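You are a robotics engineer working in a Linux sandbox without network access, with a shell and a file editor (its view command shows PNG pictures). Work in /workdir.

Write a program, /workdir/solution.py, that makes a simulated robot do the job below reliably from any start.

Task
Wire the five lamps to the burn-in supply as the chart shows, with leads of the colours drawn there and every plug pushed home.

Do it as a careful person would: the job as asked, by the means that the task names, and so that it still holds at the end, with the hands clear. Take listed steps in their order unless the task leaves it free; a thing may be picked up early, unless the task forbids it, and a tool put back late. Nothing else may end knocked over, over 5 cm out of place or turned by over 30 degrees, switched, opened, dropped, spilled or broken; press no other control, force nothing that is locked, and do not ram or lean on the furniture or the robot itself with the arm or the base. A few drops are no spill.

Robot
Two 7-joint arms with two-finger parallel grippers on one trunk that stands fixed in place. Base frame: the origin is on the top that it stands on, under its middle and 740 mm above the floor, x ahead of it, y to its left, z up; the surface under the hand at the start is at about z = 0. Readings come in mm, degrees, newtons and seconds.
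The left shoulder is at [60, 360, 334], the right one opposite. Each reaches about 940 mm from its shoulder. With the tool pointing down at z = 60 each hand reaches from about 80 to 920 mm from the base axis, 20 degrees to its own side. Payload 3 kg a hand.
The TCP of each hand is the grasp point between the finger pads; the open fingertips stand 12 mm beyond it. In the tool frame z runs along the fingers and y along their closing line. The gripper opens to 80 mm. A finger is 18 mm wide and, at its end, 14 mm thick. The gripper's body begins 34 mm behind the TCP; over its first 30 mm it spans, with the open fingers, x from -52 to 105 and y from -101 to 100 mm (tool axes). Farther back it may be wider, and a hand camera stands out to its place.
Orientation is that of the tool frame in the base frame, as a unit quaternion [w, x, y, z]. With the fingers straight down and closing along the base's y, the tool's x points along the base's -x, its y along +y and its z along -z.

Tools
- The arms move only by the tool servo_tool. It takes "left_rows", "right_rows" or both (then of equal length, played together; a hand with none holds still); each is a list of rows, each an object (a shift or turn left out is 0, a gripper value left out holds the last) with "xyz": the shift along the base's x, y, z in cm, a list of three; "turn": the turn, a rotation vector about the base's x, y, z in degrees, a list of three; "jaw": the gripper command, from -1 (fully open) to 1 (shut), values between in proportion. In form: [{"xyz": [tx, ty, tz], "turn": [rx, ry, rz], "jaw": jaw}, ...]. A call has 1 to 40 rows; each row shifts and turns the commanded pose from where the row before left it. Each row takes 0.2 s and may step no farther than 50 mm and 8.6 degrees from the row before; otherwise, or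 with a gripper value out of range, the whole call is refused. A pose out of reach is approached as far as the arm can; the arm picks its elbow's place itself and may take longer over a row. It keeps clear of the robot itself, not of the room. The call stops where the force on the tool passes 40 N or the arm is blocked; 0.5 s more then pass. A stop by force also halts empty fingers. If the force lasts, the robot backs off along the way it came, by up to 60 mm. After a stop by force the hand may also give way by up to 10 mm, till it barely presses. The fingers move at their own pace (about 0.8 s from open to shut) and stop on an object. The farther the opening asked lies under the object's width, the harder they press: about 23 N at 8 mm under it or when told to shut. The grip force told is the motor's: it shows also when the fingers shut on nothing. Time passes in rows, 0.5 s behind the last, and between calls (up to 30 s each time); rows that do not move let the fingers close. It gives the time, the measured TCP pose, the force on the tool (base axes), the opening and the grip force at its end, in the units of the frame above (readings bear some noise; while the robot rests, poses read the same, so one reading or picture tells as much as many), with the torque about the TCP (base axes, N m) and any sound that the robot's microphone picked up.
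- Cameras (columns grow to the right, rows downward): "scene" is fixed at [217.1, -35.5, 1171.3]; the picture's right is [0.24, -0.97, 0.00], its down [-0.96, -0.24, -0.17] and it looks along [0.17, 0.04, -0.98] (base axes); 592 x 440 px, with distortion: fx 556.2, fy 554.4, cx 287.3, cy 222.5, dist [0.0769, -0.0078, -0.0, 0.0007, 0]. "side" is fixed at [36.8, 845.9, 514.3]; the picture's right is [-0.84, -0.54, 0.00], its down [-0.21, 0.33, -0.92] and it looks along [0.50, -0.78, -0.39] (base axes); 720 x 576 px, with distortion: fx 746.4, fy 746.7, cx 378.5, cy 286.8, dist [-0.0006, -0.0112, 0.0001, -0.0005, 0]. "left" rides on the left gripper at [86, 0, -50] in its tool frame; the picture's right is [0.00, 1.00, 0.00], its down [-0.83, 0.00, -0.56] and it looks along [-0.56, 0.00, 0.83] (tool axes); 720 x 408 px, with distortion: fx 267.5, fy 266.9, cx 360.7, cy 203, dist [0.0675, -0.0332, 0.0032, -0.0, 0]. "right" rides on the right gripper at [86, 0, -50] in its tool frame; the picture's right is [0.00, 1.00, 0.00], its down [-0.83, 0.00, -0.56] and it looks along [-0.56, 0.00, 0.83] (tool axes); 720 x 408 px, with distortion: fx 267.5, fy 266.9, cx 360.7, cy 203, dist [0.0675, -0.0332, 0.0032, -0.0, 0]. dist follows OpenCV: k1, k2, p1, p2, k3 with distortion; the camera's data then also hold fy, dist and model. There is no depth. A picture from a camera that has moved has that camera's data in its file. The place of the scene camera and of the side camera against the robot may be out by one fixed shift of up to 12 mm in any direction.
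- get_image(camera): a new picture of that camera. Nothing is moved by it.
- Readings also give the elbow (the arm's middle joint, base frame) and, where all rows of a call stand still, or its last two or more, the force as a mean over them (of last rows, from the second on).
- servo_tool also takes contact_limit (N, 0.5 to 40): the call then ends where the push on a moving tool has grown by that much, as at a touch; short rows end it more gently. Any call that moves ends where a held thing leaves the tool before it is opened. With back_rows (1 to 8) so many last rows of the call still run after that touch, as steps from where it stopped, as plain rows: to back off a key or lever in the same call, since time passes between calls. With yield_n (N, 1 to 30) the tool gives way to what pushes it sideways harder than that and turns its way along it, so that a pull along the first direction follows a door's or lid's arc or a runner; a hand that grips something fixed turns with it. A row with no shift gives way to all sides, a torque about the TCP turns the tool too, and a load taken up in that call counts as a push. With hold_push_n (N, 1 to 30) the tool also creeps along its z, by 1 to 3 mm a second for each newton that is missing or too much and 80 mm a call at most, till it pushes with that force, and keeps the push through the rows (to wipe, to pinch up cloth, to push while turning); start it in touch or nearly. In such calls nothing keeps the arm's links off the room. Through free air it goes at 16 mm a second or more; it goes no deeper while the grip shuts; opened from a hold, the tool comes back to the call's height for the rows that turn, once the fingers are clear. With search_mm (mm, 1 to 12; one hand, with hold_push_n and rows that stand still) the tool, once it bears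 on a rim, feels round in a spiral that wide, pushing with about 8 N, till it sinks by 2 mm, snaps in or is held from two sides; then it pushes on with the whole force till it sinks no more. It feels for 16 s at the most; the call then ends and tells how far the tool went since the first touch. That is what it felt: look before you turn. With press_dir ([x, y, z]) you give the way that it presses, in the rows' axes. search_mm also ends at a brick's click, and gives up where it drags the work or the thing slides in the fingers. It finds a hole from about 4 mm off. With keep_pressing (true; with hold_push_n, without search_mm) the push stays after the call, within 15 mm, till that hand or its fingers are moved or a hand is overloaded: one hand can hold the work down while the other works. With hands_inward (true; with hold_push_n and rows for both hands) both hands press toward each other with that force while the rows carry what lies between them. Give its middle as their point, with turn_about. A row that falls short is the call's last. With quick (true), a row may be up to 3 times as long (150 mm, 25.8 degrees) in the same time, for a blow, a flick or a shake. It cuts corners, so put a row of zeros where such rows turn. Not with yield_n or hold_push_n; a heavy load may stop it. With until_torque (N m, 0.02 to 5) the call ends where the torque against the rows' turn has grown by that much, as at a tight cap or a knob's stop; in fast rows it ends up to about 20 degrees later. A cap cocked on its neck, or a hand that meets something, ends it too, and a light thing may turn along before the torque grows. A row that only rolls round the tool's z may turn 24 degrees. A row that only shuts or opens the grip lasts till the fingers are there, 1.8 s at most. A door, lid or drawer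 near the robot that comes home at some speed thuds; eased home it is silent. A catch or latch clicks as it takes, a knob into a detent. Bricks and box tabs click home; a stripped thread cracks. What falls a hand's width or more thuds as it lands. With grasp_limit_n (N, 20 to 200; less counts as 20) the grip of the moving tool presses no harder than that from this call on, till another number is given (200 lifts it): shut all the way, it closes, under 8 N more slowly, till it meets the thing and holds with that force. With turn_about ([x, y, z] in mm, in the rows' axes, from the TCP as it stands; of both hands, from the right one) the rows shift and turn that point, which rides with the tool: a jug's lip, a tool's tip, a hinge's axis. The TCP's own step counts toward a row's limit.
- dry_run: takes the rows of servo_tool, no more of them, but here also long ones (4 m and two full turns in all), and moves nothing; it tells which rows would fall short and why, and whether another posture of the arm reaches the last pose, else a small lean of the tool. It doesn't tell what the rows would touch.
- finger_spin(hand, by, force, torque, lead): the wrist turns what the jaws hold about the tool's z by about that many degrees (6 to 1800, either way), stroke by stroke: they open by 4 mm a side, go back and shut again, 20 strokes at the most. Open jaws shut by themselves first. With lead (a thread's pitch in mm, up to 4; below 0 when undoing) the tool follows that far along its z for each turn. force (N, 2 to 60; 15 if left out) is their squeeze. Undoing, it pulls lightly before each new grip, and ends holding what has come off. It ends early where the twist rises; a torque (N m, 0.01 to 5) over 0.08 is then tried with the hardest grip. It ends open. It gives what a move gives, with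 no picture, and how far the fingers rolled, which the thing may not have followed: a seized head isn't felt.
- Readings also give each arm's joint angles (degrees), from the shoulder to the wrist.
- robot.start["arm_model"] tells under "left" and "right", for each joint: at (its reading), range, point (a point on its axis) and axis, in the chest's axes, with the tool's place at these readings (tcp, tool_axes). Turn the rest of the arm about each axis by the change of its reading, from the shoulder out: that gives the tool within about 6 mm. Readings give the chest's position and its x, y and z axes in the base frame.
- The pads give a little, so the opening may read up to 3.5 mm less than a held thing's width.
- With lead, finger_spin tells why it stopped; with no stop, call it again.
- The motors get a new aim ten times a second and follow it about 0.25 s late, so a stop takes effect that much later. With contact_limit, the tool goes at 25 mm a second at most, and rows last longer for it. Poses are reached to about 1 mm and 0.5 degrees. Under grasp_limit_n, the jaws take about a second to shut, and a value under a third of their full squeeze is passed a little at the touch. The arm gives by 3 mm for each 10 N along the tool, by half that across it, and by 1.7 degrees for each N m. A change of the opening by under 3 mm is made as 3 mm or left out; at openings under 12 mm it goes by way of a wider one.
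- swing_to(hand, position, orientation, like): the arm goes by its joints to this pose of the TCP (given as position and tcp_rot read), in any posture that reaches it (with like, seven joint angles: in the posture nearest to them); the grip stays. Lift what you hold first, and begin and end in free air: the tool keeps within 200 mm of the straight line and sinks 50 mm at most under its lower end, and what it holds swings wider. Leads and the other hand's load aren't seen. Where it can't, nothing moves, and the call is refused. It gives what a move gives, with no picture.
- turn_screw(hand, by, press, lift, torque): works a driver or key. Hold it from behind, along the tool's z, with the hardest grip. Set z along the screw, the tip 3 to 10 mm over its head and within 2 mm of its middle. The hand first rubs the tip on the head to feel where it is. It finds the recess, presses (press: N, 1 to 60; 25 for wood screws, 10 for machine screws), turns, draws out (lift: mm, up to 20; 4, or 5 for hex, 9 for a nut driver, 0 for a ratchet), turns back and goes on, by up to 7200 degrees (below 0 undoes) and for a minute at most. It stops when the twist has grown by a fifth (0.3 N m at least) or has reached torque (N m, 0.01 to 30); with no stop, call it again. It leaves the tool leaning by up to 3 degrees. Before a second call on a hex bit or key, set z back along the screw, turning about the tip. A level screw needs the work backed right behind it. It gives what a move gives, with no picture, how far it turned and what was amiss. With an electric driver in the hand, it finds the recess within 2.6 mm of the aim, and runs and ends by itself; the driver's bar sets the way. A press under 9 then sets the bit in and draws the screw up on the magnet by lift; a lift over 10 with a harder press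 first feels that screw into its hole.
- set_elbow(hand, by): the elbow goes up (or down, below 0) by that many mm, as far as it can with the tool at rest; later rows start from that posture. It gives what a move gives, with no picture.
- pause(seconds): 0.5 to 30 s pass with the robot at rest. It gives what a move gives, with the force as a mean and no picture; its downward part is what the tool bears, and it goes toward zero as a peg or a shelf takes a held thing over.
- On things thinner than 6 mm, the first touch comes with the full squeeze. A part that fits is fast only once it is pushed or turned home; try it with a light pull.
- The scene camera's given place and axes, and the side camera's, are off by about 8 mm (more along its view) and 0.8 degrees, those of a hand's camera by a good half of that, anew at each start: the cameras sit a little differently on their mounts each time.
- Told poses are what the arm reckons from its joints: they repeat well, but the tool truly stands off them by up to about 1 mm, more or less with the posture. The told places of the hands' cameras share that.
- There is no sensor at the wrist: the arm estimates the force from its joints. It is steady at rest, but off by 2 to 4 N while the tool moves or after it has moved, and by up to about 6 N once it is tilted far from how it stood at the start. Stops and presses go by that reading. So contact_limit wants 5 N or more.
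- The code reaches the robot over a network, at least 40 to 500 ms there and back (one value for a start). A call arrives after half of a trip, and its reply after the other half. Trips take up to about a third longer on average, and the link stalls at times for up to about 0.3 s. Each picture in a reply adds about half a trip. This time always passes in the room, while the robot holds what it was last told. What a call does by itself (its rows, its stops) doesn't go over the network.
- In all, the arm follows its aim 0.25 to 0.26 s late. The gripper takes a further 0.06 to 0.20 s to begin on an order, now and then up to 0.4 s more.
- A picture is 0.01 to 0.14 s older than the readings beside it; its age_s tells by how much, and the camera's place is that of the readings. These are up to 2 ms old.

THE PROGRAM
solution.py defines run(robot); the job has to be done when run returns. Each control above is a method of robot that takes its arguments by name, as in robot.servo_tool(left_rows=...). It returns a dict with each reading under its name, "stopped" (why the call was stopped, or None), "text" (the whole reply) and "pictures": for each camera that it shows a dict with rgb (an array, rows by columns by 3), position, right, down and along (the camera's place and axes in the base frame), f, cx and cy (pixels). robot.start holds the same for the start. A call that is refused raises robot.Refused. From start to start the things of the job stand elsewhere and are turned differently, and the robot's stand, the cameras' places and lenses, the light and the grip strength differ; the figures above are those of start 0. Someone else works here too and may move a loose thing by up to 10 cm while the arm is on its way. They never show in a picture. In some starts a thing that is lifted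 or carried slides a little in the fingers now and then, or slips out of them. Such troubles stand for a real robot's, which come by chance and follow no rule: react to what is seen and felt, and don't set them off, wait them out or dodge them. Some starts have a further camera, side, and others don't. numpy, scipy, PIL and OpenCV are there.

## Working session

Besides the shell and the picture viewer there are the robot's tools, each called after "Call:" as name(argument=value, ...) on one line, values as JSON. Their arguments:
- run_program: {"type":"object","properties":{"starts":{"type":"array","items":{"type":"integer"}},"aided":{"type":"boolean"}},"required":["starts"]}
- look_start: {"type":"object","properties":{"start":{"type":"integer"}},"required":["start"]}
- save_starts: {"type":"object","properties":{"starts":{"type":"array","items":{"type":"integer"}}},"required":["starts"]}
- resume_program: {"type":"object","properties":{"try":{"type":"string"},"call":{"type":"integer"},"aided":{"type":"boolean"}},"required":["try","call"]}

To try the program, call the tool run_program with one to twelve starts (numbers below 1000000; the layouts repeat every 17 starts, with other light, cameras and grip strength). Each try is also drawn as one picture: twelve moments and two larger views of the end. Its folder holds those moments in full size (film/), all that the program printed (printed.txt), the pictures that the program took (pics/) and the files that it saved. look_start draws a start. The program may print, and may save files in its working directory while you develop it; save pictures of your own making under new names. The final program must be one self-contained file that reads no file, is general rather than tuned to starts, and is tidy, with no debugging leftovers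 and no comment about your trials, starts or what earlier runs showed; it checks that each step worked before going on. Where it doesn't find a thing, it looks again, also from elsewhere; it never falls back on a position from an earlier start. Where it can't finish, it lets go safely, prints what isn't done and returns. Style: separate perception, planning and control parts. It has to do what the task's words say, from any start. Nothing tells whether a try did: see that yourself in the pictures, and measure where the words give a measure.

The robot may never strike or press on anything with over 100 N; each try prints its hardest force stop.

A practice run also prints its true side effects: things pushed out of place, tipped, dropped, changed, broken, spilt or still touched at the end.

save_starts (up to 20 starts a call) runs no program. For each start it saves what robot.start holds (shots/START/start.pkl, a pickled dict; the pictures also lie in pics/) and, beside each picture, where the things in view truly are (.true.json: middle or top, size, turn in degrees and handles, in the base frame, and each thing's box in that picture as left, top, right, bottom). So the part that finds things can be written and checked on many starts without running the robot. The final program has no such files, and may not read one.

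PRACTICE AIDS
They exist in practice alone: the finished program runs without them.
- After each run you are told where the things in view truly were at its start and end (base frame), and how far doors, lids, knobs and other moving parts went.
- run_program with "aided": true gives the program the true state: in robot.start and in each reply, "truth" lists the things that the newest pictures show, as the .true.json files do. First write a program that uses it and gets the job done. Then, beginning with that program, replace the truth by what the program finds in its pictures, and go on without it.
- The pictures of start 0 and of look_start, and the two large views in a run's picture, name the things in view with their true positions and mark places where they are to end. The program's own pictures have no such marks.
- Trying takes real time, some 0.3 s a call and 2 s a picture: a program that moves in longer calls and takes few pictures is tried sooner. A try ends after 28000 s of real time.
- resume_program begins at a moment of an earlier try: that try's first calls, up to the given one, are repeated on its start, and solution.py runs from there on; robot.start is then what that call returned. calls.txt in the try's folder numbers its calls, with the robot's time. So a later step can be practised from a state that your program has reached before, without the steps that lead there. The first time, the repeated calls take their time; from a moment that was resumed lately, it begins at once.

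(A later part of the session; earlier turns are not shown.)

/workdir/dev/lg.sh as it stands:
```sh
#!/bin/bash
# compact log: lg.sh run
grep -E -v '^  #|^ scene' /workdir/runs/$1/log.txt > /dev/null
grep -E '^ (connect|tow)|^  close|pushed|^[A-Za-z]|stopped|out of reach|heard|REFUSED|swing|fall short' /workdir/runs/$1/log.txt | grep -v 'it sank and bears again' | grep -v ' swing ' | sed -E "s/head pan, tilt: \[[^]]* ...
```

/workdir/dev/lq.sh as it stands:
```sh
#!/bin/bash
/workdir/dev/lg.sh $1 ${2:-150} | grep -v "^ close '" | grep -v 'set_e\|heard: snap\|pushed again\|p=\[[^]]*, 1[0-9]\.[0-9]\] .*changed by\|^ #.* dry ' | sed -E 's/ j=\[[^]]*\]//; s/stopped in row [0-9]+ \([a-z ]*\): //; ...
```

```bash
cd /workdir; cat src/20_plan.py
```

```text
# ----------------------------------------------------------------------------------------------------------------------
# Planning
# ----------------------------------------------------------------------------------------------------------------------


class Hold(namedtuple("Hold", "colour hand pose opening cost place yaw plug ahead", defaults=(0.0,))):
    """A hand's hold on what lies at a place, along a yaw: a plug, or a cable with the nearer plug so far ahead."""


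class Task(namedtuple("Task", "cost hold way connects spot", defaults=(False, None))):
    """A hold and a way to carry it: to the table, or to a socket, laying the lead's other plug on a spot."""


VARIANTS = sorted((abs(aside) / 20 + abs(skew) / 15, aside, skew)
                  for aside in (0, 8, -8, 16, -16, 25, -25) for skew in (0, 12, -12, 24, -24))
HAND_POINTS = np.vstack([
    lattice(np.linspace(-30, 30, 5), np.linspace(-101, 101, 17), (-34,)),
    lattice((-30, 30), np.linspace(-101, 101, 7), (-70, -135)),
    lattice((-52,), np.linspace(-40, 40, 9), (-36, -70, -110)),
    lattice((55, 80, 105), (-18, 18), (-34, -70)),
    [70 * heading(yaw) - z * UP for yaw in range(0, 360, 45) for z in (170, 250)]])


def hand_clearance(poses, solids, opening=GRASP_OPENING):
    """For each pose, how far the hand stays from the solids."""
    half = opening / 2
    shape = np.vstack([HAND_POINTS, lattice((-9, 9), (-half - 14, -half, half, half + 14), (11, -8)),
                       lattice((-11, 11), (-half - 26, half + 26), (-22,))])
    points = np.array([shape @ pose.axes.T + pose.xyz for pose in poses]).reshape(-1, len(shape), 3)
    return np.min([solid.clearance(points).min(axis=1) for solid in solids], axis=0)


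def from_shoulder(hand, pose):
    """Range, bearing and height of the wrist from the shoulder."""
    offset = pose.xyz - WRIST * pose.axes[:, 2] - SHOULDER * [1, SIDE[hand], 1]
    return np.hypot(*offset[:2]), bearing(offset), offset[2]


def wound(hand, pose):
    """The same pose, with its yaw counted the way round that this wrist can turn."""
    azimuth = from_shoulder(hand, pose)[1]
    return pose._replace(yaw=azimuth + SIDE[hand] * (wrap(SIDE[hand] * (pose.yaw - azimuth) + 45) - 45))


def reach_margin(hand, pose):
    """Roughly by how many mm a pose, and the way down to it, lie within the arm's range."""
    distance, azimuth, height = from_shoulder(hand, pose)
    twist = SIDE[hand] * (wound(hand, pose).yaw - azimuth)
    folded = np.hypot(max(distance - 88, 0), max(height, 0)) - 192
    stretched = 700 - np.hypot(distance - 88, max(abs(height), 150))
    across = np.interp(distance, [450, 650], [85, 72]) + SIDE[hand] * azimuth
    return min(folded, distance - 200, stretched, 2 * (twist + 200), 2 * (105 - twist), 8 * across,
               4 * (95 - abs(azimuth)))


def aloof(hand, pose, berth):
    """The pose, pushed away from the other arm's shoulder if it lies nearer to it than the berth."""
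    away = (pose.xyz - SHOULDER * [1, -SIDE[hand], 1]) * [1, 1, 0]
    return pose.shifted(away * (berth / np.linalg.norm(away) - 1)) if np.linalg.norm(away) < berth else pose


def arc(hand, start, goal):
    """Poses from start to goal that go round the shoulders and not across them."""
    shoulder = SHOULDER * [1, SIDE[hand], 0]
    first, last = (np.array([np.hypot(*(pose.xyz - shoulder)[:2]), bearing(pose.xyz - shoulder), pose.xyz[2],
                             pose.yaw, pose.pitch]) for pose in (start, goal))
    count = int(max(np.linalg.norm(goal.xyz - start.xyz) / 110, abs(goal.yaw - start.yaw) / 31)) + 1
    between = [Pose(shoulder + distance * heading(azimuth) + z * UP, yaw, pitch)
               for distance, azimuth, z, yaw, pitch in np.linspace(first, last, count + 1)[1:-1]]
    return [aloof(hand, pose, LOW_BERTH) for pose in between] + [goal]


def ascent(hand, pose, height):
    """Poses that rise from a pose to a height, bearing away from the other arm's shoulder near the top."""
    clear, z = aloof(hand, pose, HIGH_BERTH), pose.xyz[2]
    if clear is pose or height <= OVER_LAMPS:
        return [pose.at_height(height)]
    return [pose.at_height(max(OVER_LAMPS, z)), clear.at_height(max(OVER_LAMPS + 60, z)), clear.at_height(height)]


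def hoist(hand, pose, height):
    """Poses that lift a whole lead to a height, and on till others that hang on it fall off."""
    rise = ascent(hand, pose, height)
    inward = -heading(from_shoulder(hand, rise[-1])[1])
    tops = [rise[-1].shifted(HOIST * UP + shift * inward) for shift in range(0, 201, 20)]
    return rise + [top for top in tops if reach_margin(hand, top) > 20][:1]


def retraced(way, place):
    """The poses of a way that come before a place on it, the last one first."""
    gaps = [np.linalg.norm(line(start.xyz, goal.xyz) - place, axis=1).min() for start, goal in zip(way, way[1:])]
    return way[int(np.argmin(gaps or [0]))::-1]


def crowding(pose, opening, marks):
    """How many marks lie where the fingers would come down and close."""
    local = Frame(*pose.xyz[:2], pose.yaw).local(marks)
    return int(((np.abs(local[:, 0]) < 13) & (np.abs(local[:, 1]) < opening / 2 + 16)).sum())


def grasp_pose(xyz, yaw):
    """The pose in which the fingers stand round a plug that lies at a place."""
    return Pose(np.r_[(xyz - GRASP_BEHIND * heading(yaw))[:2], GRASP_HEIGHT], yaw)


def pinch_pose(xyz, yaw, pitch):
    """The pose in which the fingers' lowest edge stands just over the table at a place."""
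    tip = np.array([-8.0 * np.sign(pitch), 0.0, 12.0])
    return Pose(np.r_[xyz[:2], 1.0] - Pose(xyz, yaw, pitch).axes @ tip, yaw, pitch)


def outline(plug):
    """Points along both sides of a plug."""
    along = line(plug.xyz - PLUG_BACK * heading(plug.yaw), plug.xyz + 20 * heading(plug.yaw), 3.0)
    return np.vstack([along + side * heading(plug.yaw + 90) for side in (-5, 5)])


def bend_side(scene, plug):
    """1 where the lead bends round to the plug's left, -1 where to its right."""
    local = Frame(*plug.xyz[:2], plug.yaw).local(scene.cable_of(plug))
    steps = np.diff(local[:, :2], axis=0)
    if len(steps) < 40:
        return np.sign(np.median(Frame(*plug.xyz[:2], plug.yaw).local(scene.marks[plug.colour])[:, 1]))
    return -np.sign(np.sum(wrap(np.diff([bearing(step) for step in steps]))[20:45]))


class Planner:
    """Chooses what to take hold of and where to put it."""

    def __init__(self, supplies, chart, wiring):
        self.supplies, self.wiring = supplies, wiring
        self.supply = supplies["left"]
        self.fixed = supply_solids(self.supply) + [chart_solid(chart)] + ROBOT_SOLIDS
        self.in_socket = {end: Solid(self.supply.world(self.socket(*end) + box((-42, -9, -9), (0, 9, 9))))
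                          for end in product(COLOURS, SOCKETS)}
        self.plugged = []       # the ends that are home, as (colour, row), in the order they went in
        self.failures = []      # the holds that went wrong
        self.used_spots = []    # where leads were laid, as (colour, place)
        self.on_top = None      # the lead that was moved last
        self.stuck = []         # the leads that are being freed

    def socket(self, colour, row):
        return SOCKETS[row][self.wiring[colour][row]]

    def solids(self):
        return self.fixed + [self.in_socket[end] for end in self.plugged]

    def next_row(self, colour):
        return "lamp" if (colour, "supply") in self.plugged else "supply"

    def undone(self):
        return [colour for colour in COLOURS if any((colour, row) not in self.plugged for row in SOCKETS)]

    def blockers(self, colour):
        """The other leads whose supply sockets are still empty and lie under this one's finished loop."""
        first, last = sorted(self.wiring[colour].values())
        return [lead for lead in COLOURS if lead != colour and (lead, "supply") not in self.plugged
                and first <= self.wiring[lead]["supply"] <= last]

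    def waits(self, colour):
        """0 if a lead could be wired straight through, 1 if it would wait for others that can, else 2."""
        filled, blockers = {colour}, self.blockers(colour)
        for _ in COLOURS:
            filled |= {lead for lead in COLOURS if filled.issuperset(self.blockers(lead))}
        return bool(blockers) + (not filled.issuperset(blockers))

    def begun(self):
        """The leads that have one end plugged in."""
        return [colour for colour in self.undone() if self.anchor(colour) is not None]

    def awaited(self):
        """The leads that those which are begun have to wait for, directly or not."""
        leads = set(self.begun())
        for _ in COLOURS:
            leads |= {lead for colour in leads for lead in self.blockers(colour)}
        return [colour for colour in COLOURS if colour in leads and colour not in self.begun()]

    def wanted(self, any_lead=False):
        """The leads to choose from now.

        A lamp's cable would hang in the way of the supply sockets under it, so these are filled first.
        Apart from that, a lead that is begun is finished before others are.
        """
        ready = [colour for colour in self.begun() if self.next_row(colour) == "supply" or not self.blockers(colour)]
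        free = [colour for colour in self.undone() if colour not in self.begun()]
        stuck = [colour for colour in self.undone() if colour in self.stuck]
        return stuck or ready or (free if any_lead else self.awaited() or free)

    def delay(self, scene, colour):
        """The cost of doing this lead before the others. Leads that lie waiting get tangled, so few should."""
        if colour in self.begun():
            return -6.0 * (colour == self.on_top)
        x, y, _ = self.supply.local(scene.marks[colour]).T
        in_the_way = np.sum((x > -170) & (x < 0) & (np.abs(y) < 215)) > 60
        crossed = scene.touches(colour, [lead for lead in self.undone() if lead != colour], 6.0)
        aside = bool(self.begun()) and colour not in self.awaited()
        waiting = self.waits(colour) * (1.5 + 3 * bool(self.begun()) + 1.5 * crossed)
        return waiting + 5 * aside - 6 * in_the_way - 4 * (colour == self.on_top)

    def to_unplug(self, scene):
        """The end to pull out where no lead can be taken, or None: the last one laid over them, then their own."""
        def reluctance(end):
            hold = self.seated_hold(*end)
            return self.bad_luck(hold.hand, hold.place), hold.colour not in self.stuck

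        leads = self.wanted()
        ends = [(colour, row) for colour, row in reversed(self.plugged)
                if (row == "lamp" or (colour, "lamp") not in self.plugged)
                and (colour in leads or scene.touches(colour, leads, 25.0))]
        return min(ends, key=reluctance, default=None)

    def anchor(self, colour):
        """Where the cable leaves the lead's plugged end, or None."""
        for row in SOCKETS:
            if (colour, row) in self.plugged:
                return self.supply.world(self.socket(colour, row) - [PLUG_FRONT + PLUG_END, 0, 0])
        return None

    def seat(self, hand, colour, back=0.0, up=0.0, row=None):
        """The hand's pose with a plug of the lead home, the next one if no row is given; or so far back and up."""
        offset = [-PLUG_FRONT - GRASP_BEHIND - back, 0, GRASP_HEIGHT - PLUG_RADIUS + up]
        supply = self.supplies[hand]
        return Pose(supply.world(self.socket(colour, row or self.next_row(colour)) + offset), supply.yaw)

    def seated_hold(self, colour, row):
        """A hold on a plug that is in its socket."""
        hand = max(HANDS, key=lambda hand: reach_margin(hand, self.seat(hand, colour, STAND_OFF, row=row)))
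        pose = self.seat(hand, colour, back=4.0, row=row)
        return Hold(colour, hand, pose, GRASP_OPENING, 0.0, pose.xyz, pose.yaw, Plug(colour, pose.xyz, pose.yaw, 1.0))

    def hands_for(self, colour):
        """The hands that reach the lead's next socket."""
        return [hand for hand in HANDS if reach_margin(hand, self.seat(hand, colour, STAND_OFF)) > 0]

    def lookouts(self, hand, front, wide):
        """Poses from which a hand surveys its side of the table, each with the corners of the patch that it maps."""
        (x, y, _), side = self.supply.origin, SIDE[hand]
        stops = [(pose_at(x - 60, y, 380, 0, 25), (60, x + 60), 0, 420)] if front else []
        stops.append((pose_at(x + 50, y + 350 * side, 380, -90 * side, 20), (100, 730), 390, 240))
        if wide:
            stops.append((pose_at(x + 260, y + 250 * side, 380, 0, 25), (x, 780), 250, 300))
            stops.append((pose_at(x + 50, y + 560 * side, 380, -90 * side, 25), (60, 730), 570, 160))
        return [(pose, (near, y + out * side - half), (far, y + out * side + half))
                for pose, (near, far), out, half in stops]

    def bad_luck(self, hand, place):
        """How often a hold near this place has failed."""
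        return sum((1.0 if hand == hold.hand else 0.5) for hold in self.failures
                   if np.linalg.norm((hold.place - place)[:2]) < 15)

    def elusive(self, colour):
        """Whether most of the last holds that failed were on this lead."""
        return sum(hold.colour == colour for hold in self.failures[-3:]) >= 2

    def times_laid(self, colour, spot):
        """How often this lead has been laid near a spot before."""
        return sum(lead == colour and np.linalg.norm(spot - old) < 100 for lead, old in self.used_spots)

    def ease(self, poses, hands, opening=GRASP_OPENING):
        """For each pose, by roughly how many mm the best of the hands can take it."""
        reach = [max(reach_margin(hand, pose) for hand in hands) for pose in poses]
        return np.minimum(reach, hand_clearance(poses, self.solids(), opening) - CLEARANCE)

    def hold_at(self, scene, colour, hand, square, place, plug=None, exact=False):
        """The best hold on what lies at a place, or None.

        Where the square pose has no room, wide-open fingers come down askew or off to a side, and turn it or draw it
        along as they shut.
        """
        solids, best = self.solids(), None
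        if reach_margin(hand, square) < -30 or hand_clearance([square], solids)[0] < -35:
            return None
        bodies = np.vstack([NOWHERE] + [outline(neighbour) for neighbour in scene.plugs if neighbour is not plug])
        own = scene.marks[colour]
        marks = np.vstack([scene.others(colour), own[np.abs(Frame(*place[:2], square.yaw).local(own)[:, 1]) > 12]])
        for cost, aside, skew in VARIANTS:
            if best and best.cost < cost or exact and cost > 1.25:
                break
            yaw = square.yaw + skew
            pose = wound(hand, square._replace(yaw=yaw).shifted(aside * heading(yaw + 90)))
            opening = min(GRASP_OPENING + 2 * abs(aside) + abs(skew) / 3, 79)
            reach = reach_margin(hand, pose)
            if reach < 0 or crowding(pose, opening, bodies):
                continue
            room = hand_clearance([pose], solids, opening)[0] - CLEARANCE
            if room > 0:
                clutter = crowding(pose, opening, marks)
                cost += min(clutter / 5, 3) if plug else clutter / 3
                cost += max(0, 1 - reach / 50) + max(0, 0.5 - room / 20)
                if not best or cost < best.cost:
                    best = Hold(colour, hand, pose, opening, cost, place, square.yaw, plug)
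        return best and best._replace(cost=best.cost + 3 * self.bad_luck(hand, place))

    def grasp(self, scene, plug, hand, exact):
        """The best hold on a plug, or None. One that is to push the plug home has to be exact."""
        hold = self.hold_at(scene, plug.colour, hand, grasp_pose(plug.xyz, plug.yaw), plug.xyz, plug, exact)
        return hold and hold._replace(cost=hold.cost + 4 * (1 - plug.score))

    def pinch(self, scene, colour, hand, near, yaw, pitch):
        """The best hold on a lead's cable where it passes nearest to a place, or None."""
        piece = scene.piece(colour, near)
        if not piece:
            return None
        middle, along, blur = piece
        hold = self.hold_at(scene, colour, hand, pinch_pose(middle, yaw + wrap(2 * (along - yaw)) / 2, pitch), middle)
        return hold and hold._replace(cost=hold.cost + 1 + abs(pitch) / 25 + 4 * max(0, blur - 0.15))

    def grasps(self, scene, colour):
        """Holds on a lead's loose plugs that the same hand can then push home, the best first."""
        free, holds = self.anchor(colour) is None, []
        for plug in scene.plugs_of(colour)[:2 if free else 1]:
            against_bend = free and bend_side(scene, plug) * self.socket(colour, "supply")[1] < 0
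            options = [self.grasp(scene, plug, hand, True) for hand in self.hands_for(colour)]
            holds += [hold._replace(cost=hold.cost + 0.5 * against_bend) for hold in options if hold]
        return sorted(holds, key=lambda hold: hold.cost)

    def free_lane(self, lane):
        """Whether a lead can lie along these points: on the open table and clear of what stands on it."""
        points = lane * [1, 1, 0] + PLUG_RADIUS * UP
        on_table = np.abs(self.supply.local(points)[:, 1]).max() < TABLE_HALF_WIDTH - 60
        return (on_table and WORK_AREA.clearance(points).max() < 0
                and min(solid.clearance(points).min() for solid in self.fixed) > 20)

    def hanging_pose(self, spot):
        """The hand's pose that hangs a lead's free plug over a spot."""
        return Pose(np.r_[spot[:2] + HANG_BEHIND * heading(self.supply.yaw)[:2], HANG_HEIGHT], self.supply.yaw)

    def parking(self, scene, hold):
        """Costs and spots for the free plug of a lead whose other one goes to the supply, the best first.

        The cable is laid nearly taut, as a slack one curls up and draws the plug back.
        """
        socket = self.socket(hold.colour, "supply") * [0, 1, 0] + PLUG_RADIUS * UP
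        tail, front = self.supply.world(socket + [[-38, 0, 0], [-120, 0, 0]])
        marks, side = cKDTree(scene.others(hold.colour)), bend_side(scene, hold.plug)
        plugs = scene.other_plugs(hold.colour)
        loose = scene.tree(colour for colour in self.undone() if colour != hold.colour)
        loops = scene.tree(colour for colour in COLOURS if colour not in self.undone())
        blockers = [self.socket(lead, "supply")[1] - socket[1] for lead in self.blockers(hold.colour)]
        ranked = []
        for angle, length in product(np.arange(60.0, 301.0, 5.0), (340.0, 290.0, 240.0)):
            spot = tail + length * heading(self.supply.yaw + angle)
            lane, way = line(spot, front), heading(bearing(spot - front))
            if reach_margin(hold.hand, self.hanging_pose(spot)) < 0 or not self.free_lane(lane):
                continue
            landings = [grasp_pose(spot - short * way - 12 * self.supply.axes[:, 0], bearing(way))
                        for short in (15, 45, 80)]
            ease = np.minimum(self.ease(landings, HANDS), 40)
            room = np.minimum(marks.query([pose.xyz for pose in landings])[0], 60)
            natural, used = side * np.sin(np.radians(angle)) > 0, self.times_laid(hold.colour, spot)
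            covers, tangles = loose.query(lane)[0].min() < 15, np.sum(loops.query(lane)[0] < 30)
            passes = sum(offset * np.sin(np.radians(angle)) > 0 for offset in blockers)
            worth = (2 * ease.mean() + room.mean() + min(plugs.query(lane)[0].min(), 50) + 10 * natural + 0.5 * length
                     - 60 * used - (180 if blockers else 15) * covers - 6 * tangles - 30 * passes)
            ranked.append((max(0, 340 - worth) / 60 - worth / 1000, spot))
        return sorted(ranked, key=lambda pair: pair[0])

    def round_supply(self, hand, start, goal):
        """Poses from start to goal that lead a hanging lead past the supply's front and not over it."""
        ends, poses = self.supply.local([start.xyz, goal.xyz]), []
        for y in np.array([-1.0, 1.0]) * np.sign(ends[1, 1] - ends[0, 1]) * SUPPLY_BERTH[1]:
            part = (y - ends[0, 1]) / (ends[1, 1] - ends[0, 1] or np.inf)
            x, _, z = ends[0] + part * (ends[1] - ends[0])
            if 0 < part < 1 and x > SUPPLY_BERTH[0]:
                corner = self.supply.world([SUPPLY_BERTH[0], y, min(z, HANG_HEIGHT)])
                poses.append(Pose(corner, start.yaw + part * (goal.yaw - start.yaw), start.pitch))
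        stops = [start, *(pose for pose in poses if reach_margin(hand, pose) > 0), goal]
        return [pose for leg in zip(stops, stops[1:]) for pose in arc(hand, *leg)]

    def carry_way(self, hold, spot):
        """Poses that bring a held plug over its socket, laying the other one on the spot, if any, on the way."""
        hand, over = hold.hand, self.seat(hold.hand, hold.colour, STAND_OFF, 60)
        if spot is None:
            top = hold.pose.at_height(130)
            return [top, *self.round_supply(hand, top, over)]
        rise, hanging = hoist(hand, hold.pose, HANG_HEIGHT), self.hanging_pose(spot)
        down = hanging.at_height(HANG_HEIGHT - 80)
        return [*rise, *self.round_supply(hand, rise[-1], hanging), down, *arc(hand, down, over)]

    def connections(self, scene, colour, worst):
        """Tasks that take a plug of this lead to its socket, the best first."""
        tasks = []
        for hold in (hold for hold in self.grasps(scene, colour) if hold.cost < worst):
            spots = (self.parking(scene, hold)[:4] or [(4.0, None)]) if self.anchor(colour) is None else [(0.0, None)]
            for cost, spot in spots:
                way, seat = self.carry_way(hold, spot), self.seat(hold.hand, colour, STAND_OFF)
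                if hand_clearance(way, self.fixed).min() > 0:
                    tasks.append(Task(hold.cost + cost, hold, [*way, seat], True, spot))
        return sorted(tasks, key=lambda task: task.cost)

    def handles(self, scene, colour):
        """Holds by which a lead can be laid elsewhere: on a loose plug, or on the cable near one."""
        free = self.anchor(colour) is None
        holds = [self.grasp(scene, plug, hand, False)
                 for plug in scene.plugs_of(colour)[:2 if free else 1] for hand in HANDS]
        for piece in filter(None, (scene.piece(colour, place) for place in thinned(scene.marks[colour], 16.0))):
            middle, yaw, _ = piece
            length, yaw = min((scene.length_to_plug(colour, middle, way), way) for way in (yaw, yaw + 180))
            doubt = length > CABLE_LENGTH * 0.6
            if length < 45 or length > 160 and not free:
                continue
            for hand, sign, pitch in product(HANDS, (1, -1), PINCH_PITCHES):
                hold = self.pinch(scene, colour, hand, middle, yaw + 90 - 90 * sign, pitch)
                if hold:
                    holds.append(hold._replace(ahead=sign * (60.0 if doubt else length),
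                                               cost=hold.cost + (3 if doubt else length / 100)))
        return sorted(filter(None, holds), key=lambda hold: hold.cost)

    def landings(self, scene, colour):
        """Poses in which a loose plug of this lead would lie well to be grasped, each with its worth."""
        anchor = self.anchor(colour)
        if anchor is None:
            poses = [pose_at(x, y, PLUG_RADIUS, yaw) for x in range(200, 551, 50)
                     for y in range(-600, 601, 50) for yaw in range(-180, 180, 30)]
            roots = [pose.xyz - 300 * heading(pose.yaw) for pose in poses]
        else:
            tail = anchor * [1, 1, 0] + PLUG_RADIUS * UP
            front = self.supply.world([-120, self.supply.local(tail)[1], PLUG_RADIUS])
            spots = [tail + length * heading(self.supply.yaw + angle)
                     for angle in range(60, 301, 10) for length in (320, 280, 240)]
            poses, roots = [Pose(spot, bearing(spot - front)) for spot in spots], [front] * len(spots)
        ease = self.ease([grasp_pose(pose.xyz, pose.yaw) for pose in poses], self.hands_for(colour))
        marks, plugs, found = cKDTree(scene.others(colour)), scene.other_plugs(colour), []
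        for pose, root, margin in zip(poses, roots, ease):
            lane = line(pose.xyz, root)
            if margin > 0 and scene.seen(pose.xyz[None])[0] and self.free_lane(lane):
                gaps = marks.query(lane)[0]
                found.append((2 * min(margin, 40) + 1.5 * min(gaps[0], 50) + min(plugs.query(lane)[0].min(), 40)
                              - 2 * (gaps < 15).sum() - 40 * self.times_laid(colour, pose.xyz)
                              + 0.3 * min(0, 480 - np.abs(lane[:, 1]).max()), pose))
        return found

    def laying_way(self, hold, start, landing):
        """Poses that lift a hold and lay the lead out so that its nearer plug comes down at the landing; or none."""
        hand, slack, way = hold.hand, abs(hold.ahead), heading(landing.yaw)
        place = landing.xyz - max(slack - CABLE_RECOIL, 0) * way
        yaw = landing.yaw + 180 * (hold.ahead < 0)
        goal = wound(hand, pose_at(*place[:2], hold.pose.xyz[2] + 1, yaw, hold.pose.pitch))
        dangling = goal.shifted(0.9 * max(slack - 60, 0) * way + max(slack, 40) * UP)
        anchor = self.anchor(hold.colour)
        if anchor is None:
            height = max(HANG_HEIGHT - slack, dangling.xyz[2])
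            over = dangling.shifted(-0.8 * (height - dangling.xyz[2]) * way).at_height(height)
        else:
            over = dangling.at_height(max(dangling.xyz[2], TOW_HEIGHT))
        if min(reach_margin(hand, pose) for pose in (over, dangling, goal)) < 10:
            return []
        rise = (hoist if anchor is None else ascent)(hand, start, over.xyz[2])
        poses = [*rise, *self.round_supply(hand, rise[-1], over), *arc(hand, over, dangling), goal]
        if anchor is not None:
            tether = max(CABLE_LENGTH - slack - 20, np.linalg.norm(start.xyz - anchor) + 15)
            if max(np.linalg.norm(pose.xyz - anchor) for pose in poses) > tether:
                return []
        return poses if hand_clearance(poses[1:], self.solids()).min() > 0 else []

    def layings(self, hold, start, landings):
        """Landings with the ways to them, the best first."""
        def worth(entry):
            value, pose = entry
            twist = wound(hold.hand, pose._replace(yaw=pose.yaw + 180 * (hold.ahead < 0))).yaw - start.yaw
            return value - 0.05 * np.linalg.norm(pose.xyz - start.xyz) - 0.15 * abs(twist)

        for entry in sorted(landings, key=worth, reverse=True):
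            way = self.laying_way(hold, start, entry[1])
            if way:
                yield worth(entry), entry[1], way

    def moves(self, scene, colour, worst):
        """Tasks that lay this lead out afresh, the best first."""
        holds = [hold for hold in self.handles(scene, colour) if hold.cost < worst + 1]
        landings = self.landings(scene, colour) if holds else []
        for first in range(0, min(len(holds), 48), 12):
            options = [(25 * hold.cost - worth, Task(hold.cost + MOVING_COST, hold, way))
                       for hold in holds[first:first + 12]
                       for worth, _, way in islice(self.layings(hold, hold.pose, landings), 2)]
            yield from (task for _, task in sorted(options, key=lambda option: option[0]))

    def tasks(self, scene, leads, worst):
        """What can be done with these leads now, the most promising first."""
        def ranked(colour):
            delay = self.delay(scene, colour)
            for task in chain(self.connections(scene, colour, worst), self.moves(scene, colour, worst)):
                yield task._replace(cost=task.cost + delay)

        return merge(*map(ranked, leads), key=lambda task: task.cost)
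```

```bash
cd /workdir; cat src/40_job.py
```

```text
class GiveUp(Exception):
    """The job cannot go on."""


class Job:
    """Runs the work: look, take a plug, push it home, check, and so on till all ten are in."""

    def __init__(self, robot):
        self.arms = Arms(robot)
        self.plan = None
        self.last_hand = "left"

    def view_from(self, hand, pose):
        self.arms.travel(hand, pose, opening=80)
        return self.arms.look(hand)

    def study(self):
        """Find and read the chart, find the supply, and fit both cameras to it."""
        chart, wiring = self.study_chart()
        supply, supplies = self.find_supply(), {}
        for hand in HANDS:
            self.arms.mounts[hand], supplies[hand] = self.calibrate(hand, supply)
            self.last_hand = hand
        self.plan = Planner(supplies, chart, wiring)

    def study_chart(self):
        for pose in (pose_at(400, 340, 380, 0, -22), pose_at(330, 250, 400, 0, -15), pose_at(450, 450, 380, 0, -22),
                     pose_at(380, 0, 400, 0, -22), pose_at(330, -200, 400, -20, -22)):
            view = self.view_from("left", pose)
            chart = find_chart(view)
            wiring = chart and read_chart(view, chart)
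            if wiring:
                return chart, wiring
        raise GiveUp("the chart could not be read")

    def find_supply(self):
        for pose in (pose_at(430, 0, 380, 0, 15), pose_at(430, -150, 400, 0, 10), pose_at(520, 150, 420, 0, 10)):
            supply = find_supply(self.view_from("left", pose))
            if supply:
                return supply
        raise GiveUp("the supply was not found")

    def calibrate(self, hand, supply):
        """Picture the sockets from several sides. Gives the camera's mount and the supply's frame for this hand."""
        pictures, side = [], SIDE[hand]
        self.arms.travel(hand, Pose(supply.world([-50, -40 * side, TRAVEL_HEIGHT]), supply.yaw), opening=80)
        for views in (((-50, 0, 175, 0, -15), (-40, 70, 150, -35, -10), (-55, 0, 90, 0, 0), (-50, -60, 150, 10, -10)),
                      ((-70, -30, 120, 0, -10), (-30, -90, 170, 20, -5), (-40, 20, 140, -20, 0))):
            for x, y, z, yaw, pitch in views:
                pose = Pose(supply.world([x, y * side, z]), supply.yaw + yaw * side, pitch)
                while reach_margin(hand, pose) < 15:
                    pose = pose.shifted(-10 * side * supply.axes[:, 1])
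                self.arms.move(hand, pose)
                pictures.append(self.arms.look(hand).picture)
            result = calibrate(pictures, supply)
            if result:
                return result
        raise GiveUp("the supply's sockets were not found")

    def survey(self, wide=False):
        """Map the table in front of the supply and on both sides of it."""
        maps = []
        for hand in (self.last_hand, other(self.last_hand)):
            maps += [TableMap(self.view_from(hand, pose), low, high, 1.5, self.plan.solids())
                     for pose, low, high in self.plan.lookouts(hand, not maps, wide)]
            self.arms.park(hand)
        return Scene(maps, self.plan.supply)

    def close_look(self, hold, exact):
        """The hold as it shows from the hand's present place, or None."""
        hand, place = hold.hand, self.arms.aim[hold.hand].xyz
        table = TableMap(self.arms.look(hand), place - 120, place + 120, 0.8, self.plan.solids(),
                         PLUG_RADIUS if hold.plug else CABLE_RADIUS)
        scene = Scene([table], self.plan.supply)
        if not hold.plug:
            return self.plan.pinch(scene, hold.colour, hand, hold.place, hold.yaw, hold.pose.pitch)
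        plug = min(scene.plugs_of(hold.colour), key=lambda plug: np.linalg.norm(plug.xyz - hold.place), default=None)
        return plug and self.plan.grasp(scene, plug, hand, exact)

    def aim_at(self, hold, exact):
        """Hover over a hold and look at it again from close by. Gives the hold as it is seen now, or None.

        A lead that has eluded the hand more than once is pulled out of its tangle by a poor hold too.
        """
        arms, hand = self.arms, hold.hand
        bold = not exact and self.plan.elusive(hold.colour)
        if not arms.travel(hand, hold.pose.at_height(LOOK_HEIGHT), opening=80):
            return None
        for _ in range(3):
            hover, seen = arms.aim[hand], self.close_look(hold, exact)
            if not seen or abs(seen.pose.yaw - hover.yaw) > 60:
                return hold if bold else None
            if seen.cost > WORST_GRASP and not bold:
                return None
            hold = seen._replace(ahead=hold.ahead)
            if np.linalg.norm((hold.pose.xyz - hover.xyz)[:2]) < 30 and abs(hold.pose.yaw - hover.yaw) < 15:
                return hold
            if not arms.move(hand, hold.pose.at_height(LOOK_HEIGHT)):
                return None
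        return None

    def touch_down(self, hand, pose):
        """Go down to a pose gently, and stay just short of what the fingers meet on the way."""
        self.arms.move(hand, pose.shifted(6.5 * UP), contact_limit=8)
        if not self.arms.move(hand, pose, contact_limit=6, stride=0.8):
            self.arms.move(hand, self.arms.aim[hand].shifted(1.2 * UP))

    def shut_on(self, hold):
        """Lower the fingers round a hold and shut them; for a cable, which may arch, also higher up.

        Tells whether they hold what they should.
        """
        arms, hand = self.arms, hold.hand
        if arms.move(hand, hold.pose.shifted(65 * UP), hold.pose.shifted(18 * UP), opening=hold.opening, stride=25):
            self.touch_down(hand, hold.pose if hold.plug else hold.pose.shifted(-3.5 * UP))
            arms.shut(hand)
        for _ in range(3):
            if not hold.plug and arms.opening(hand) < CABLE_WIDTHS[0]:
                arms.move(hand, opening=hold.opening, rest=3)
                arms.move(hand, arms.aim[hand].shifted(16 * UP))
                arms.shut(hand)
        return self.holds(hold) and arms.opening(hand) < (PLUG_WIDTHS if hold.plug else CABLE_WIDTHS)[1]

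    def holds(self, hold):
        """Whether the plug or the cable is still between the fingers."""
        return self.arms.opening(hold.hand) > (PLUG_WIDTHS if hold.plug else CABLE_WIDTHS)[0]

    def let_go(self, hand, opening=GRASP_OPENING):
        """Leave what a hand holds on the table."""
        self.arms.move(hand, opening=opening, rest=4)
        self.arms.move(hand, self.arms.aim[hand].shifted(60 * UP), stride=20)
        self.arms.shed(hand)

    def back_off(self, hand):
        """Leave a plug in its socket."""
        self.arms.move(hand, opening=GRASP_OPENING, rest=4)
        clear = self.arms.aim[hand].shifted(-15 * heading(self.arms.aim[hand].yaw))
        self.arms.move(hand, clear, clear.shifted(60 * UP), stride=20)

    def take(self, hold, exact):
        """Take a loose plug or a cable. Gives the hold as taken, or None."""
        self.last_hand = hold.hand
        seen = self.aim_at(hold, exact)
        if seen and self.shut_on(seen):
            return seen
        if seen:
            self.let_go(hold.hand)
        self.plan.failures.append(hold)
        return None

    def take_seated(self, hold):
        """Take hold of a plug in its socket. Tells whether that worked."""
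        self.last_hand = hold.hand
        return self.arms.travel(hold.hand, hold.pose.shifted(65 * UP), opening=hold.opening) and self.shut_on(hold)

    def carry(self, hold, poses):
        """Carry a hold through the poses, gently in case the lead is caught. Tells whether it got there.

        At the end of a high stretch the elbow is raised, or it would stay in the arm's way on the way down.
        """
        self.plan.on_top = hold.colour
        top = max((count for count, pose in enumerate(poses, 1) if pose.xyz[2] > TRAVEL_HEIGHT), default=len(poses))
        if top < len(poses):
            if not self.carry(hold, poses[:top]):
                return False
            self.arms.raise_elbow(hold.hand)
            poses = poses[top:]
        return self.holds(hold) and self.arms.move(hold.hand, *poses, contact_limit=SNAG_FORCE) and self.holds(hold)

    def lay(self, hold, way):
        """Carry a hold along a way that ends on the table, and leave it there. Tells whether it got there.

        A cable, or a plug that has slid down to its tail, is let go while it still hangs: pressed down,
        it springs up and hooks onto a finger.
        """
        if not way:
            return False
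        if not self.holds(hold):
            hold = hold._replace(plug=None)
        end = way[-1].shifted((18 if hold.plug else max(CABLE_DROP, 0.7 * abs(hold.ahead))) * UP)
        if not self.carry(hold, [*(pose for pose in way[:-1] if pose.xyz[2] > end.xyz[2]), end]):
            return False
        if hold.plug:
            self.touch_down(hold.hand, way[-1])
        self.let_go(hold.hand, opening=GRASP_OPENING if hold.plug else 80)
        return True

    def release(self, hand):
        """Lower whatever a hand still holds till it rests on something, and let go."""
        opening = self.arms.opening(hand)
        if CABLE_WIDTHS[0] < opening < GRASP_OPENING - 8:
            height = GRASP_HEIGHT + (CABLE_DROP if opening < CABLE_WIDTHS[1] else 5)
            self.arms.move(hand, self.arms.aim[hand].at_height(height), contact_limit=8)
        self.let_go(hand)

    def put_back(self, hold, way):
        """Bring a lead that is caught back along its way, and press home the plug that it has tugged at."""
        tugged = "force" in (self.arms.state["stopped"] or "")
        self.plan.failures.append(hold)
        if not self.lay(hold, retraced([hold.pose, *way], self.arms.position(hold.hand))):
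            self.release(hold.hand)
        if tugged and (hold.colour, "supply") in self.plan.plugged:
            self.reseat((hold.colour, "supply"))

    def way_down(self, scene, hold):
        """The best way along which the arm can lay down what it holds; empty if there is none."""
        layings = self.plan.layings(hold, self.arms.aim[hold.hand], self.plan.landings(scene, hold.colour))
        for _, landing, way in islice(layings, 24):
            if self.arms.can(hold.hand, *way):
                self.plan.used_spots.append((hold.colour, landing.xyz))
                return way
        return []

    def set_aside(self, scene, hold):
        """Lay a plug that is held before its socket on the table. Where it is caught, try to put it in instead."""
        start, way = self.arms.aim[hold.hand], self.way_down(scene, hold)
        if not self.lay(hold, way):
            self.plan.failures.append(hold)
            back = retraced([start, *way], self.arms.position(hold.hand))
            if not (self.carry(hold, back) and self.plug_in(hold)):
                self.release(hold.hand)

    def move_lead(self, scene, hold):
        """Lay a lead out afresh, so that a plug of it can be grasped."""
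        taken = self.take(hold, exact=False)
        if taken:
            way = self.way_down(scene, taken)
            if not self.lay(taken, way):
                self.put_back(taken, way)

    def rock(self, hand, seat, snaps):
        """Press a plug that jams in its socket's mouth, and tilt it up and down about that till it snaps in."""
        arms, axis = self.arms, heading(seat.yaw)
        mouth = seat.xyz + (PLUG_FRONT + GRASP_BEHIND) * axis - (GRASP_HEIGHT - PLUG_RADIUS) * UP
        for pitch in (0, -7, -14, -21, 0, 7):
            if arms.heard["snap"] == snaps:
                start = arms.aim[hand]
                swing = start._replace(pitch=pitch).axes @ start.axes.T
                tilted = Pose(mouth + swing @ (start.xyz - mouth), start.yaw, pitch)
                arms.press(hand, axis, PUSH_FORCE, tilted, spin=1.5, rest=4)

    def regrip(self, hand, seat):
        """Take a plug that sticks halfway, or has slid back in the fingers, anew and farther back, and press it.

        The way back is gone twice: the first time takes up what the arm has given under the push.
        """
        axis = heading(seat.yaw)
        self.arms.move(hand, opening=GRASP_OPENING - 6, rest=2)
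        for _ in range(2):
            self.arms.move(hand, seat.shifted(-5 * axis), stride=5)
        self.arms.shut(hand)
        if self.arms.opening(hand) > PLUG_WIDTHS[0]:
            self.arms.press(hand, axis, PUSH_FORCE, rest=6)

    def push_home(self, hold):
        """Feel the held plug into its socket. Tells whether it snapped in."""
        arms, hand = self.arms, hold.hand
        seat = self.plan.seat(hand, hold.colour)
        axis, snaps = heading(seat.yaw), arms.heard["snap"]

        def short():
            return (seat.xyz - arms.position(hand)) @ axis

        for up in (0, 5, -4):
            if not self.carry(hold, [seat.shifted(up * UP - STAND_OFF * axis)]):
                return False
            arms.move(hand, seat.shifted(up * UP - (PIN + 4) * axis), stride=2, contact_limit=6)
            arms.press(hand, axis, PUSH_FORCE - 2, rest=3, search_mm=5)
            if arms.state["stopped"] or short() < 7.5:
                self.rock(hand, seat, snaps)
            stuck, slid = short() < 4, short() < -4.5
            if slid or stuck and arms.heard["snap"] == snaps:
                self.regrip(hand, seat)
            if arms.heard["snap"] > snaps:
                return True
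            arms.move(hand, arms.aim[hand].shifted((short() - STAND_OFF) * axis), stride=10)
            if stuck:
                break
        return False

    def plug_in(self, hold):
        """Push the held plug home and leave it there. Tells whether that worked."""
        if not self.push_home(hold):
            return False
        self.plan.plugged.append((hold.colour, self.plan.next_row(hold.colour)))
        self.back_off(hold.hand)
        return True

    def connect(self, scene, hold, spot):
        """Take a plug, bring it to its socket and push it home."""
        taken = self.take(hold, exact=True)
        if not taken:
            return
        if spot is not None:
            self.plan.used_spots.append((hold.colour, spot))
        way = self.plan.carry_way(taken, spot)
        if not self.carry(taken, way):
            self.put_back(taken, way)
        elif self.plug_in(taken):
            self.plan.stuck = []
        else:
            self.set_aside(scene, taken)

    def unplug(self, scene, end):
        """Pull a plug out and lay it on the table, drawing its lead out straight."""
        hold, pops = self.plan.seated_hold(*end), self.arms.heard["pop"]
        if self.take_seated(hold):
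            self.arms.move(hold.hand, hold.pose.shifted(-STAND_OFF * heading(hold.yaw)), stride=5)
            self.arms.heard["pop"] = pops
            self.plan.plugged.remove(end)
            self.set_aside(scene, hold._replace(pose=hold.pose.at_height(GRASP_HEIGHT)))
        else:
            self.plan.failures.append(hold)
            self.leave_socket(hold, end)

    def leave_socket(self, hold, end):
        """Take the hand away from a socket. Tells whether its fingers had found it empty."""
        down = self.arms.position(hold.hand)[2] < hold.pose.xyz[2] + 3
        empty = down and self.arms.opening(hold.hand) < PLUG_WIDTHS[0]
        if empty:
            self.plan.plugged.remove(end)
        self.back_off(hold.hand)
        return empty

    def reseat(self, end):
        """Feel whether a plug is still in its socket, and press it home. Tells whether it had come loose."""
        hold, snaps = self.plan.seated_hold(*end), self.arms.heard["snap"]
        if self.take_seated(hold):
            self.arms.press(hold.hand, heading(hold.yaw), PUSH_FORCE, rest=6)
        return self.leave_socket(hold, end) or self.arms.heard["snap"] > snaps

    def inspect(self):
        """Look whether the plugs are still in, and feel for as many more loose ones as were heard to pop."""
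        plan, hand = self.plan, self.last_hand
        pops = self.arms.heard.pop("pop", 0)
        view = self.view_from(hand, Pose(plan.supply.world([65, 0, 330]), plan.supply.yaw, 25))
        cover = {(colour, row): seat_cover(view, plan.supplies[hand], row, plan.wiring[colour][row], colour)
                 for colour, row in plan.plugged}
        for end in sorted(cover, key=cover.get):
            if cover[end] < 0.1 and end[1] == "supply":
                plan.plugged.remove(end)
                pops -= 1
            elif cover[end] < 0.2 or pops > 0:
                pops -= self.reseat(end)

    def confirm(self):
        """Check all plugs, and press the lamps' ones once more, as a tug can ease them out without a sound."""
        self.inspect()
        for colour in COLOURS:
            if not self.plan.undone():
                self.reseat((colour, "lamp"))
        return not (self.plan.undone() or self.arms.heard["pop"])

    def attempt(self, scene, leads, worst):
        """Do the most promising task on these leads that the arm can. Tells whether there was one."""
        for _, hold, way, connects, spot in islice(self.plan.tasks(scene, leads, worst), 60):
            if self.arms.can(hold.hand, *self.arms.way_to(hold.hand, hold.pose), *way):
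                if connects:
                    self.connect(scene, hold, spot)
                else:
                    self.move_lead(scene, hold)
                return True
        return False

    def step(self):
        """Look at the table and do something for the leads that are due; else free them; else try any lead anew."""
        plan = self.plan
        for wide, worst in ((False, FAIR_GRASP), (True, WORST_GRASP)):
            scene = self.survey(wide)
            if self.attempt(scene, plan.wanted(any_lead=wide), worst):
                return
        end, plan.stuck = plan.to_unplug(scene), plan.wanted()
        if end:
            self.unplug(scene, end)
            return
        plan.stuck, plan.failures = [], plan.failures[-1:]
        if not self.attempt(scene, plan.undone(), WORST_GRASP):
            raise GiveUp("no way was found to take the remaining leads")

    def work(self):
        self.study()
        for _ in range(MOST_STEPS):
            if self.arms.heard["pop"]:
                self.inspect()
            elif self.plan.undone():
                self.step()
            elif self.confirm():
                return
        raise GiveUp("too many attempts failed")

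    def withdraw(self):
        """Put down what is still held and take both hands clear."""
        for hand in (self.last_hand, other(self.last_hand)):
            if self.arms.opening(hand) < GRASP_OPENING - 8:
                self.release(hand)
            self.arms.park(hand)


def run(robot):
    job = Job(robot)
    try:
        job.work()
    except (GiveUp, robot.Refused) as trouble:
        print(f"Not done: {trouble}. Leads not known to be wired:", *(job.plan.undone() if job.plan else COLOURS))
    job.withdraw()
```

```bash
cd /workdir; dev/lq.sh 042_start151 170 | grep -v STOPPED; ls runs/042_start151 runs/042_start151/film
```

```text
 connect 'black', 'left', [402.3, 352.9, 14.5], yaw=-13.3), cost=0.6, yaw=-13.3) supply [216.3 63.7 7. ]
 pushed black left [2.6 1.3 0.8] 1
 tow 'orange', 'right', [ 292. , -451.7, 14.9], yaw=-9.0, pitch=18.0), cost=3.2, yaw=350.9, ahead=115.0)
 connect 'orange', 'left', [330. , 214.7, 14.5], yaw=75.6), cost=2.0, yaw=75.6) supply [232.4 53.5 7. ]
REGRIP
 pushed orange left [-25.7 -0.5 0.5] 0
FAILED push orange
FAILED lay orange
 tow 'orange', 'left', [180.8, -92.7, 14.7], yaw=-114.2, pitch=-15.0), cost=2.8, yaw=245.7, ahead=-109.0)
 #129 servo l t=448 p=[197.4, -61.5, 293.5] w=3.4 the force on the tool changed by as much as was asked; 
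FAILED lay orange
PUTBACK orange the force on the tool changed by as much as was asked; the commanded pose now lies on the row's line, as far along as the to
 #130 servo l t=457 p=[180.2, -91.3, 103.8] w=3.4 heard: pop
inspect 1
 connect 'black', 'left', [ 241.8, -133.1, 14.5], yaw=-26.4), cost=1.5, yaw=-26.4) supply [203.4 112. 7. ]
 #147 servo l t=511 p=[253.7, -118.0, 208.4] w=80.1 heard: thud
 pushed black left [ 0.4 1.3 -1.4] 1
 tow 'orange', 'left', [367.7, 279.2, 13. ], yaw=-18.6), cost=3.0, yaw=341.3, ahead=181.0)
 tow 'orange', 'left', [228.1, -24.6, 14.5], yaw=-143.5), opening=36.0, cost=2.5, yaw=-167.5)
 connect 'orange', 'left', [204.6, -56.7, 14.5], yaw=-164.4), cost=0.5, yaw=-164.4) supply [232.4 53.5 7. ]
 pushed orange left [ 3.9 1.4 -3.3] 1
 connect 'orange', 'right', [213.6, 4.2, 14.5], yaw=76.6), opening=60.0, cost=1.5, yaw=76.6) lamp None
REGRIP
 pushed orange right [-2.7 -0.2 -0.9] 1
 connect 'green', 'right', [ 503.8, -462.6, 14.5], yaw=17.3), cost=0.3, yaw=17.3) supply [232.3 183.5 7. ]
REGRIP
 pushed green right [-2.5 -2. -1.1] 1
 connect 'green', 'right', [243. , 168.2, 14.5], yaw=159.2), cost=3.3, yaw=159.2) lamp None
REGRIP
 pushed green right [-4.2 -2. -1.5] 1
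 connect 'black', 'right', [187.1, 87.7, 14.5], yaw=49.2), cost=0.4, yaw=49.2) lamp None
 pushed black right [ 1.7 -0.6 0.8] 1
 connect 'blue', 'left', [373.9, 187.4, 14.5], yaw=4.1), cost=1.0, yaw=4.1) supply [321. 252.3 7. ]
 pushed blue left [-0.1 1.4 1. ] 1
 connect 'blue', 'right', [305.4, 218.6, 14.5], yaw=65.6), cost=0.4, yaw=65.6) lamp None
 pushed blue right [ 3.1 -1.7 0.6] 1
UNPLUG ('black', 'lamp')
 #439 servo l t=1566 p=[363.9, -150.7, 104.3] w=13.3 heard: pop
FAILED lay black
 pushed black left [-3.7 1.3 -0.5] 1
UNPLUG ('black', 'lamp')
 #476 servo l t=1654 p=[364.2, -151.0, 104.2] w=13.3 heard: pop
FAILED lay black
 pushed black left [-3.3 1.1 -0.6] 1
Not done: no way was found to take the remaining leads. Leads not known to be wired: red
real time 1001 cpu 74
runs/042_start151:
calls.txt
film
film.png
log.txt
pics
printed.txt
shots.pkl
solution.py

runs/042_start151/film:
00_0s.png
01_41s.png
02_71s.png
03_164s.png
04_285s.png
05_368s.png
06_511s.png
07_669s.png
08_967s.png
09_1354s.png
10_1506s.png
11_1722s.png
```

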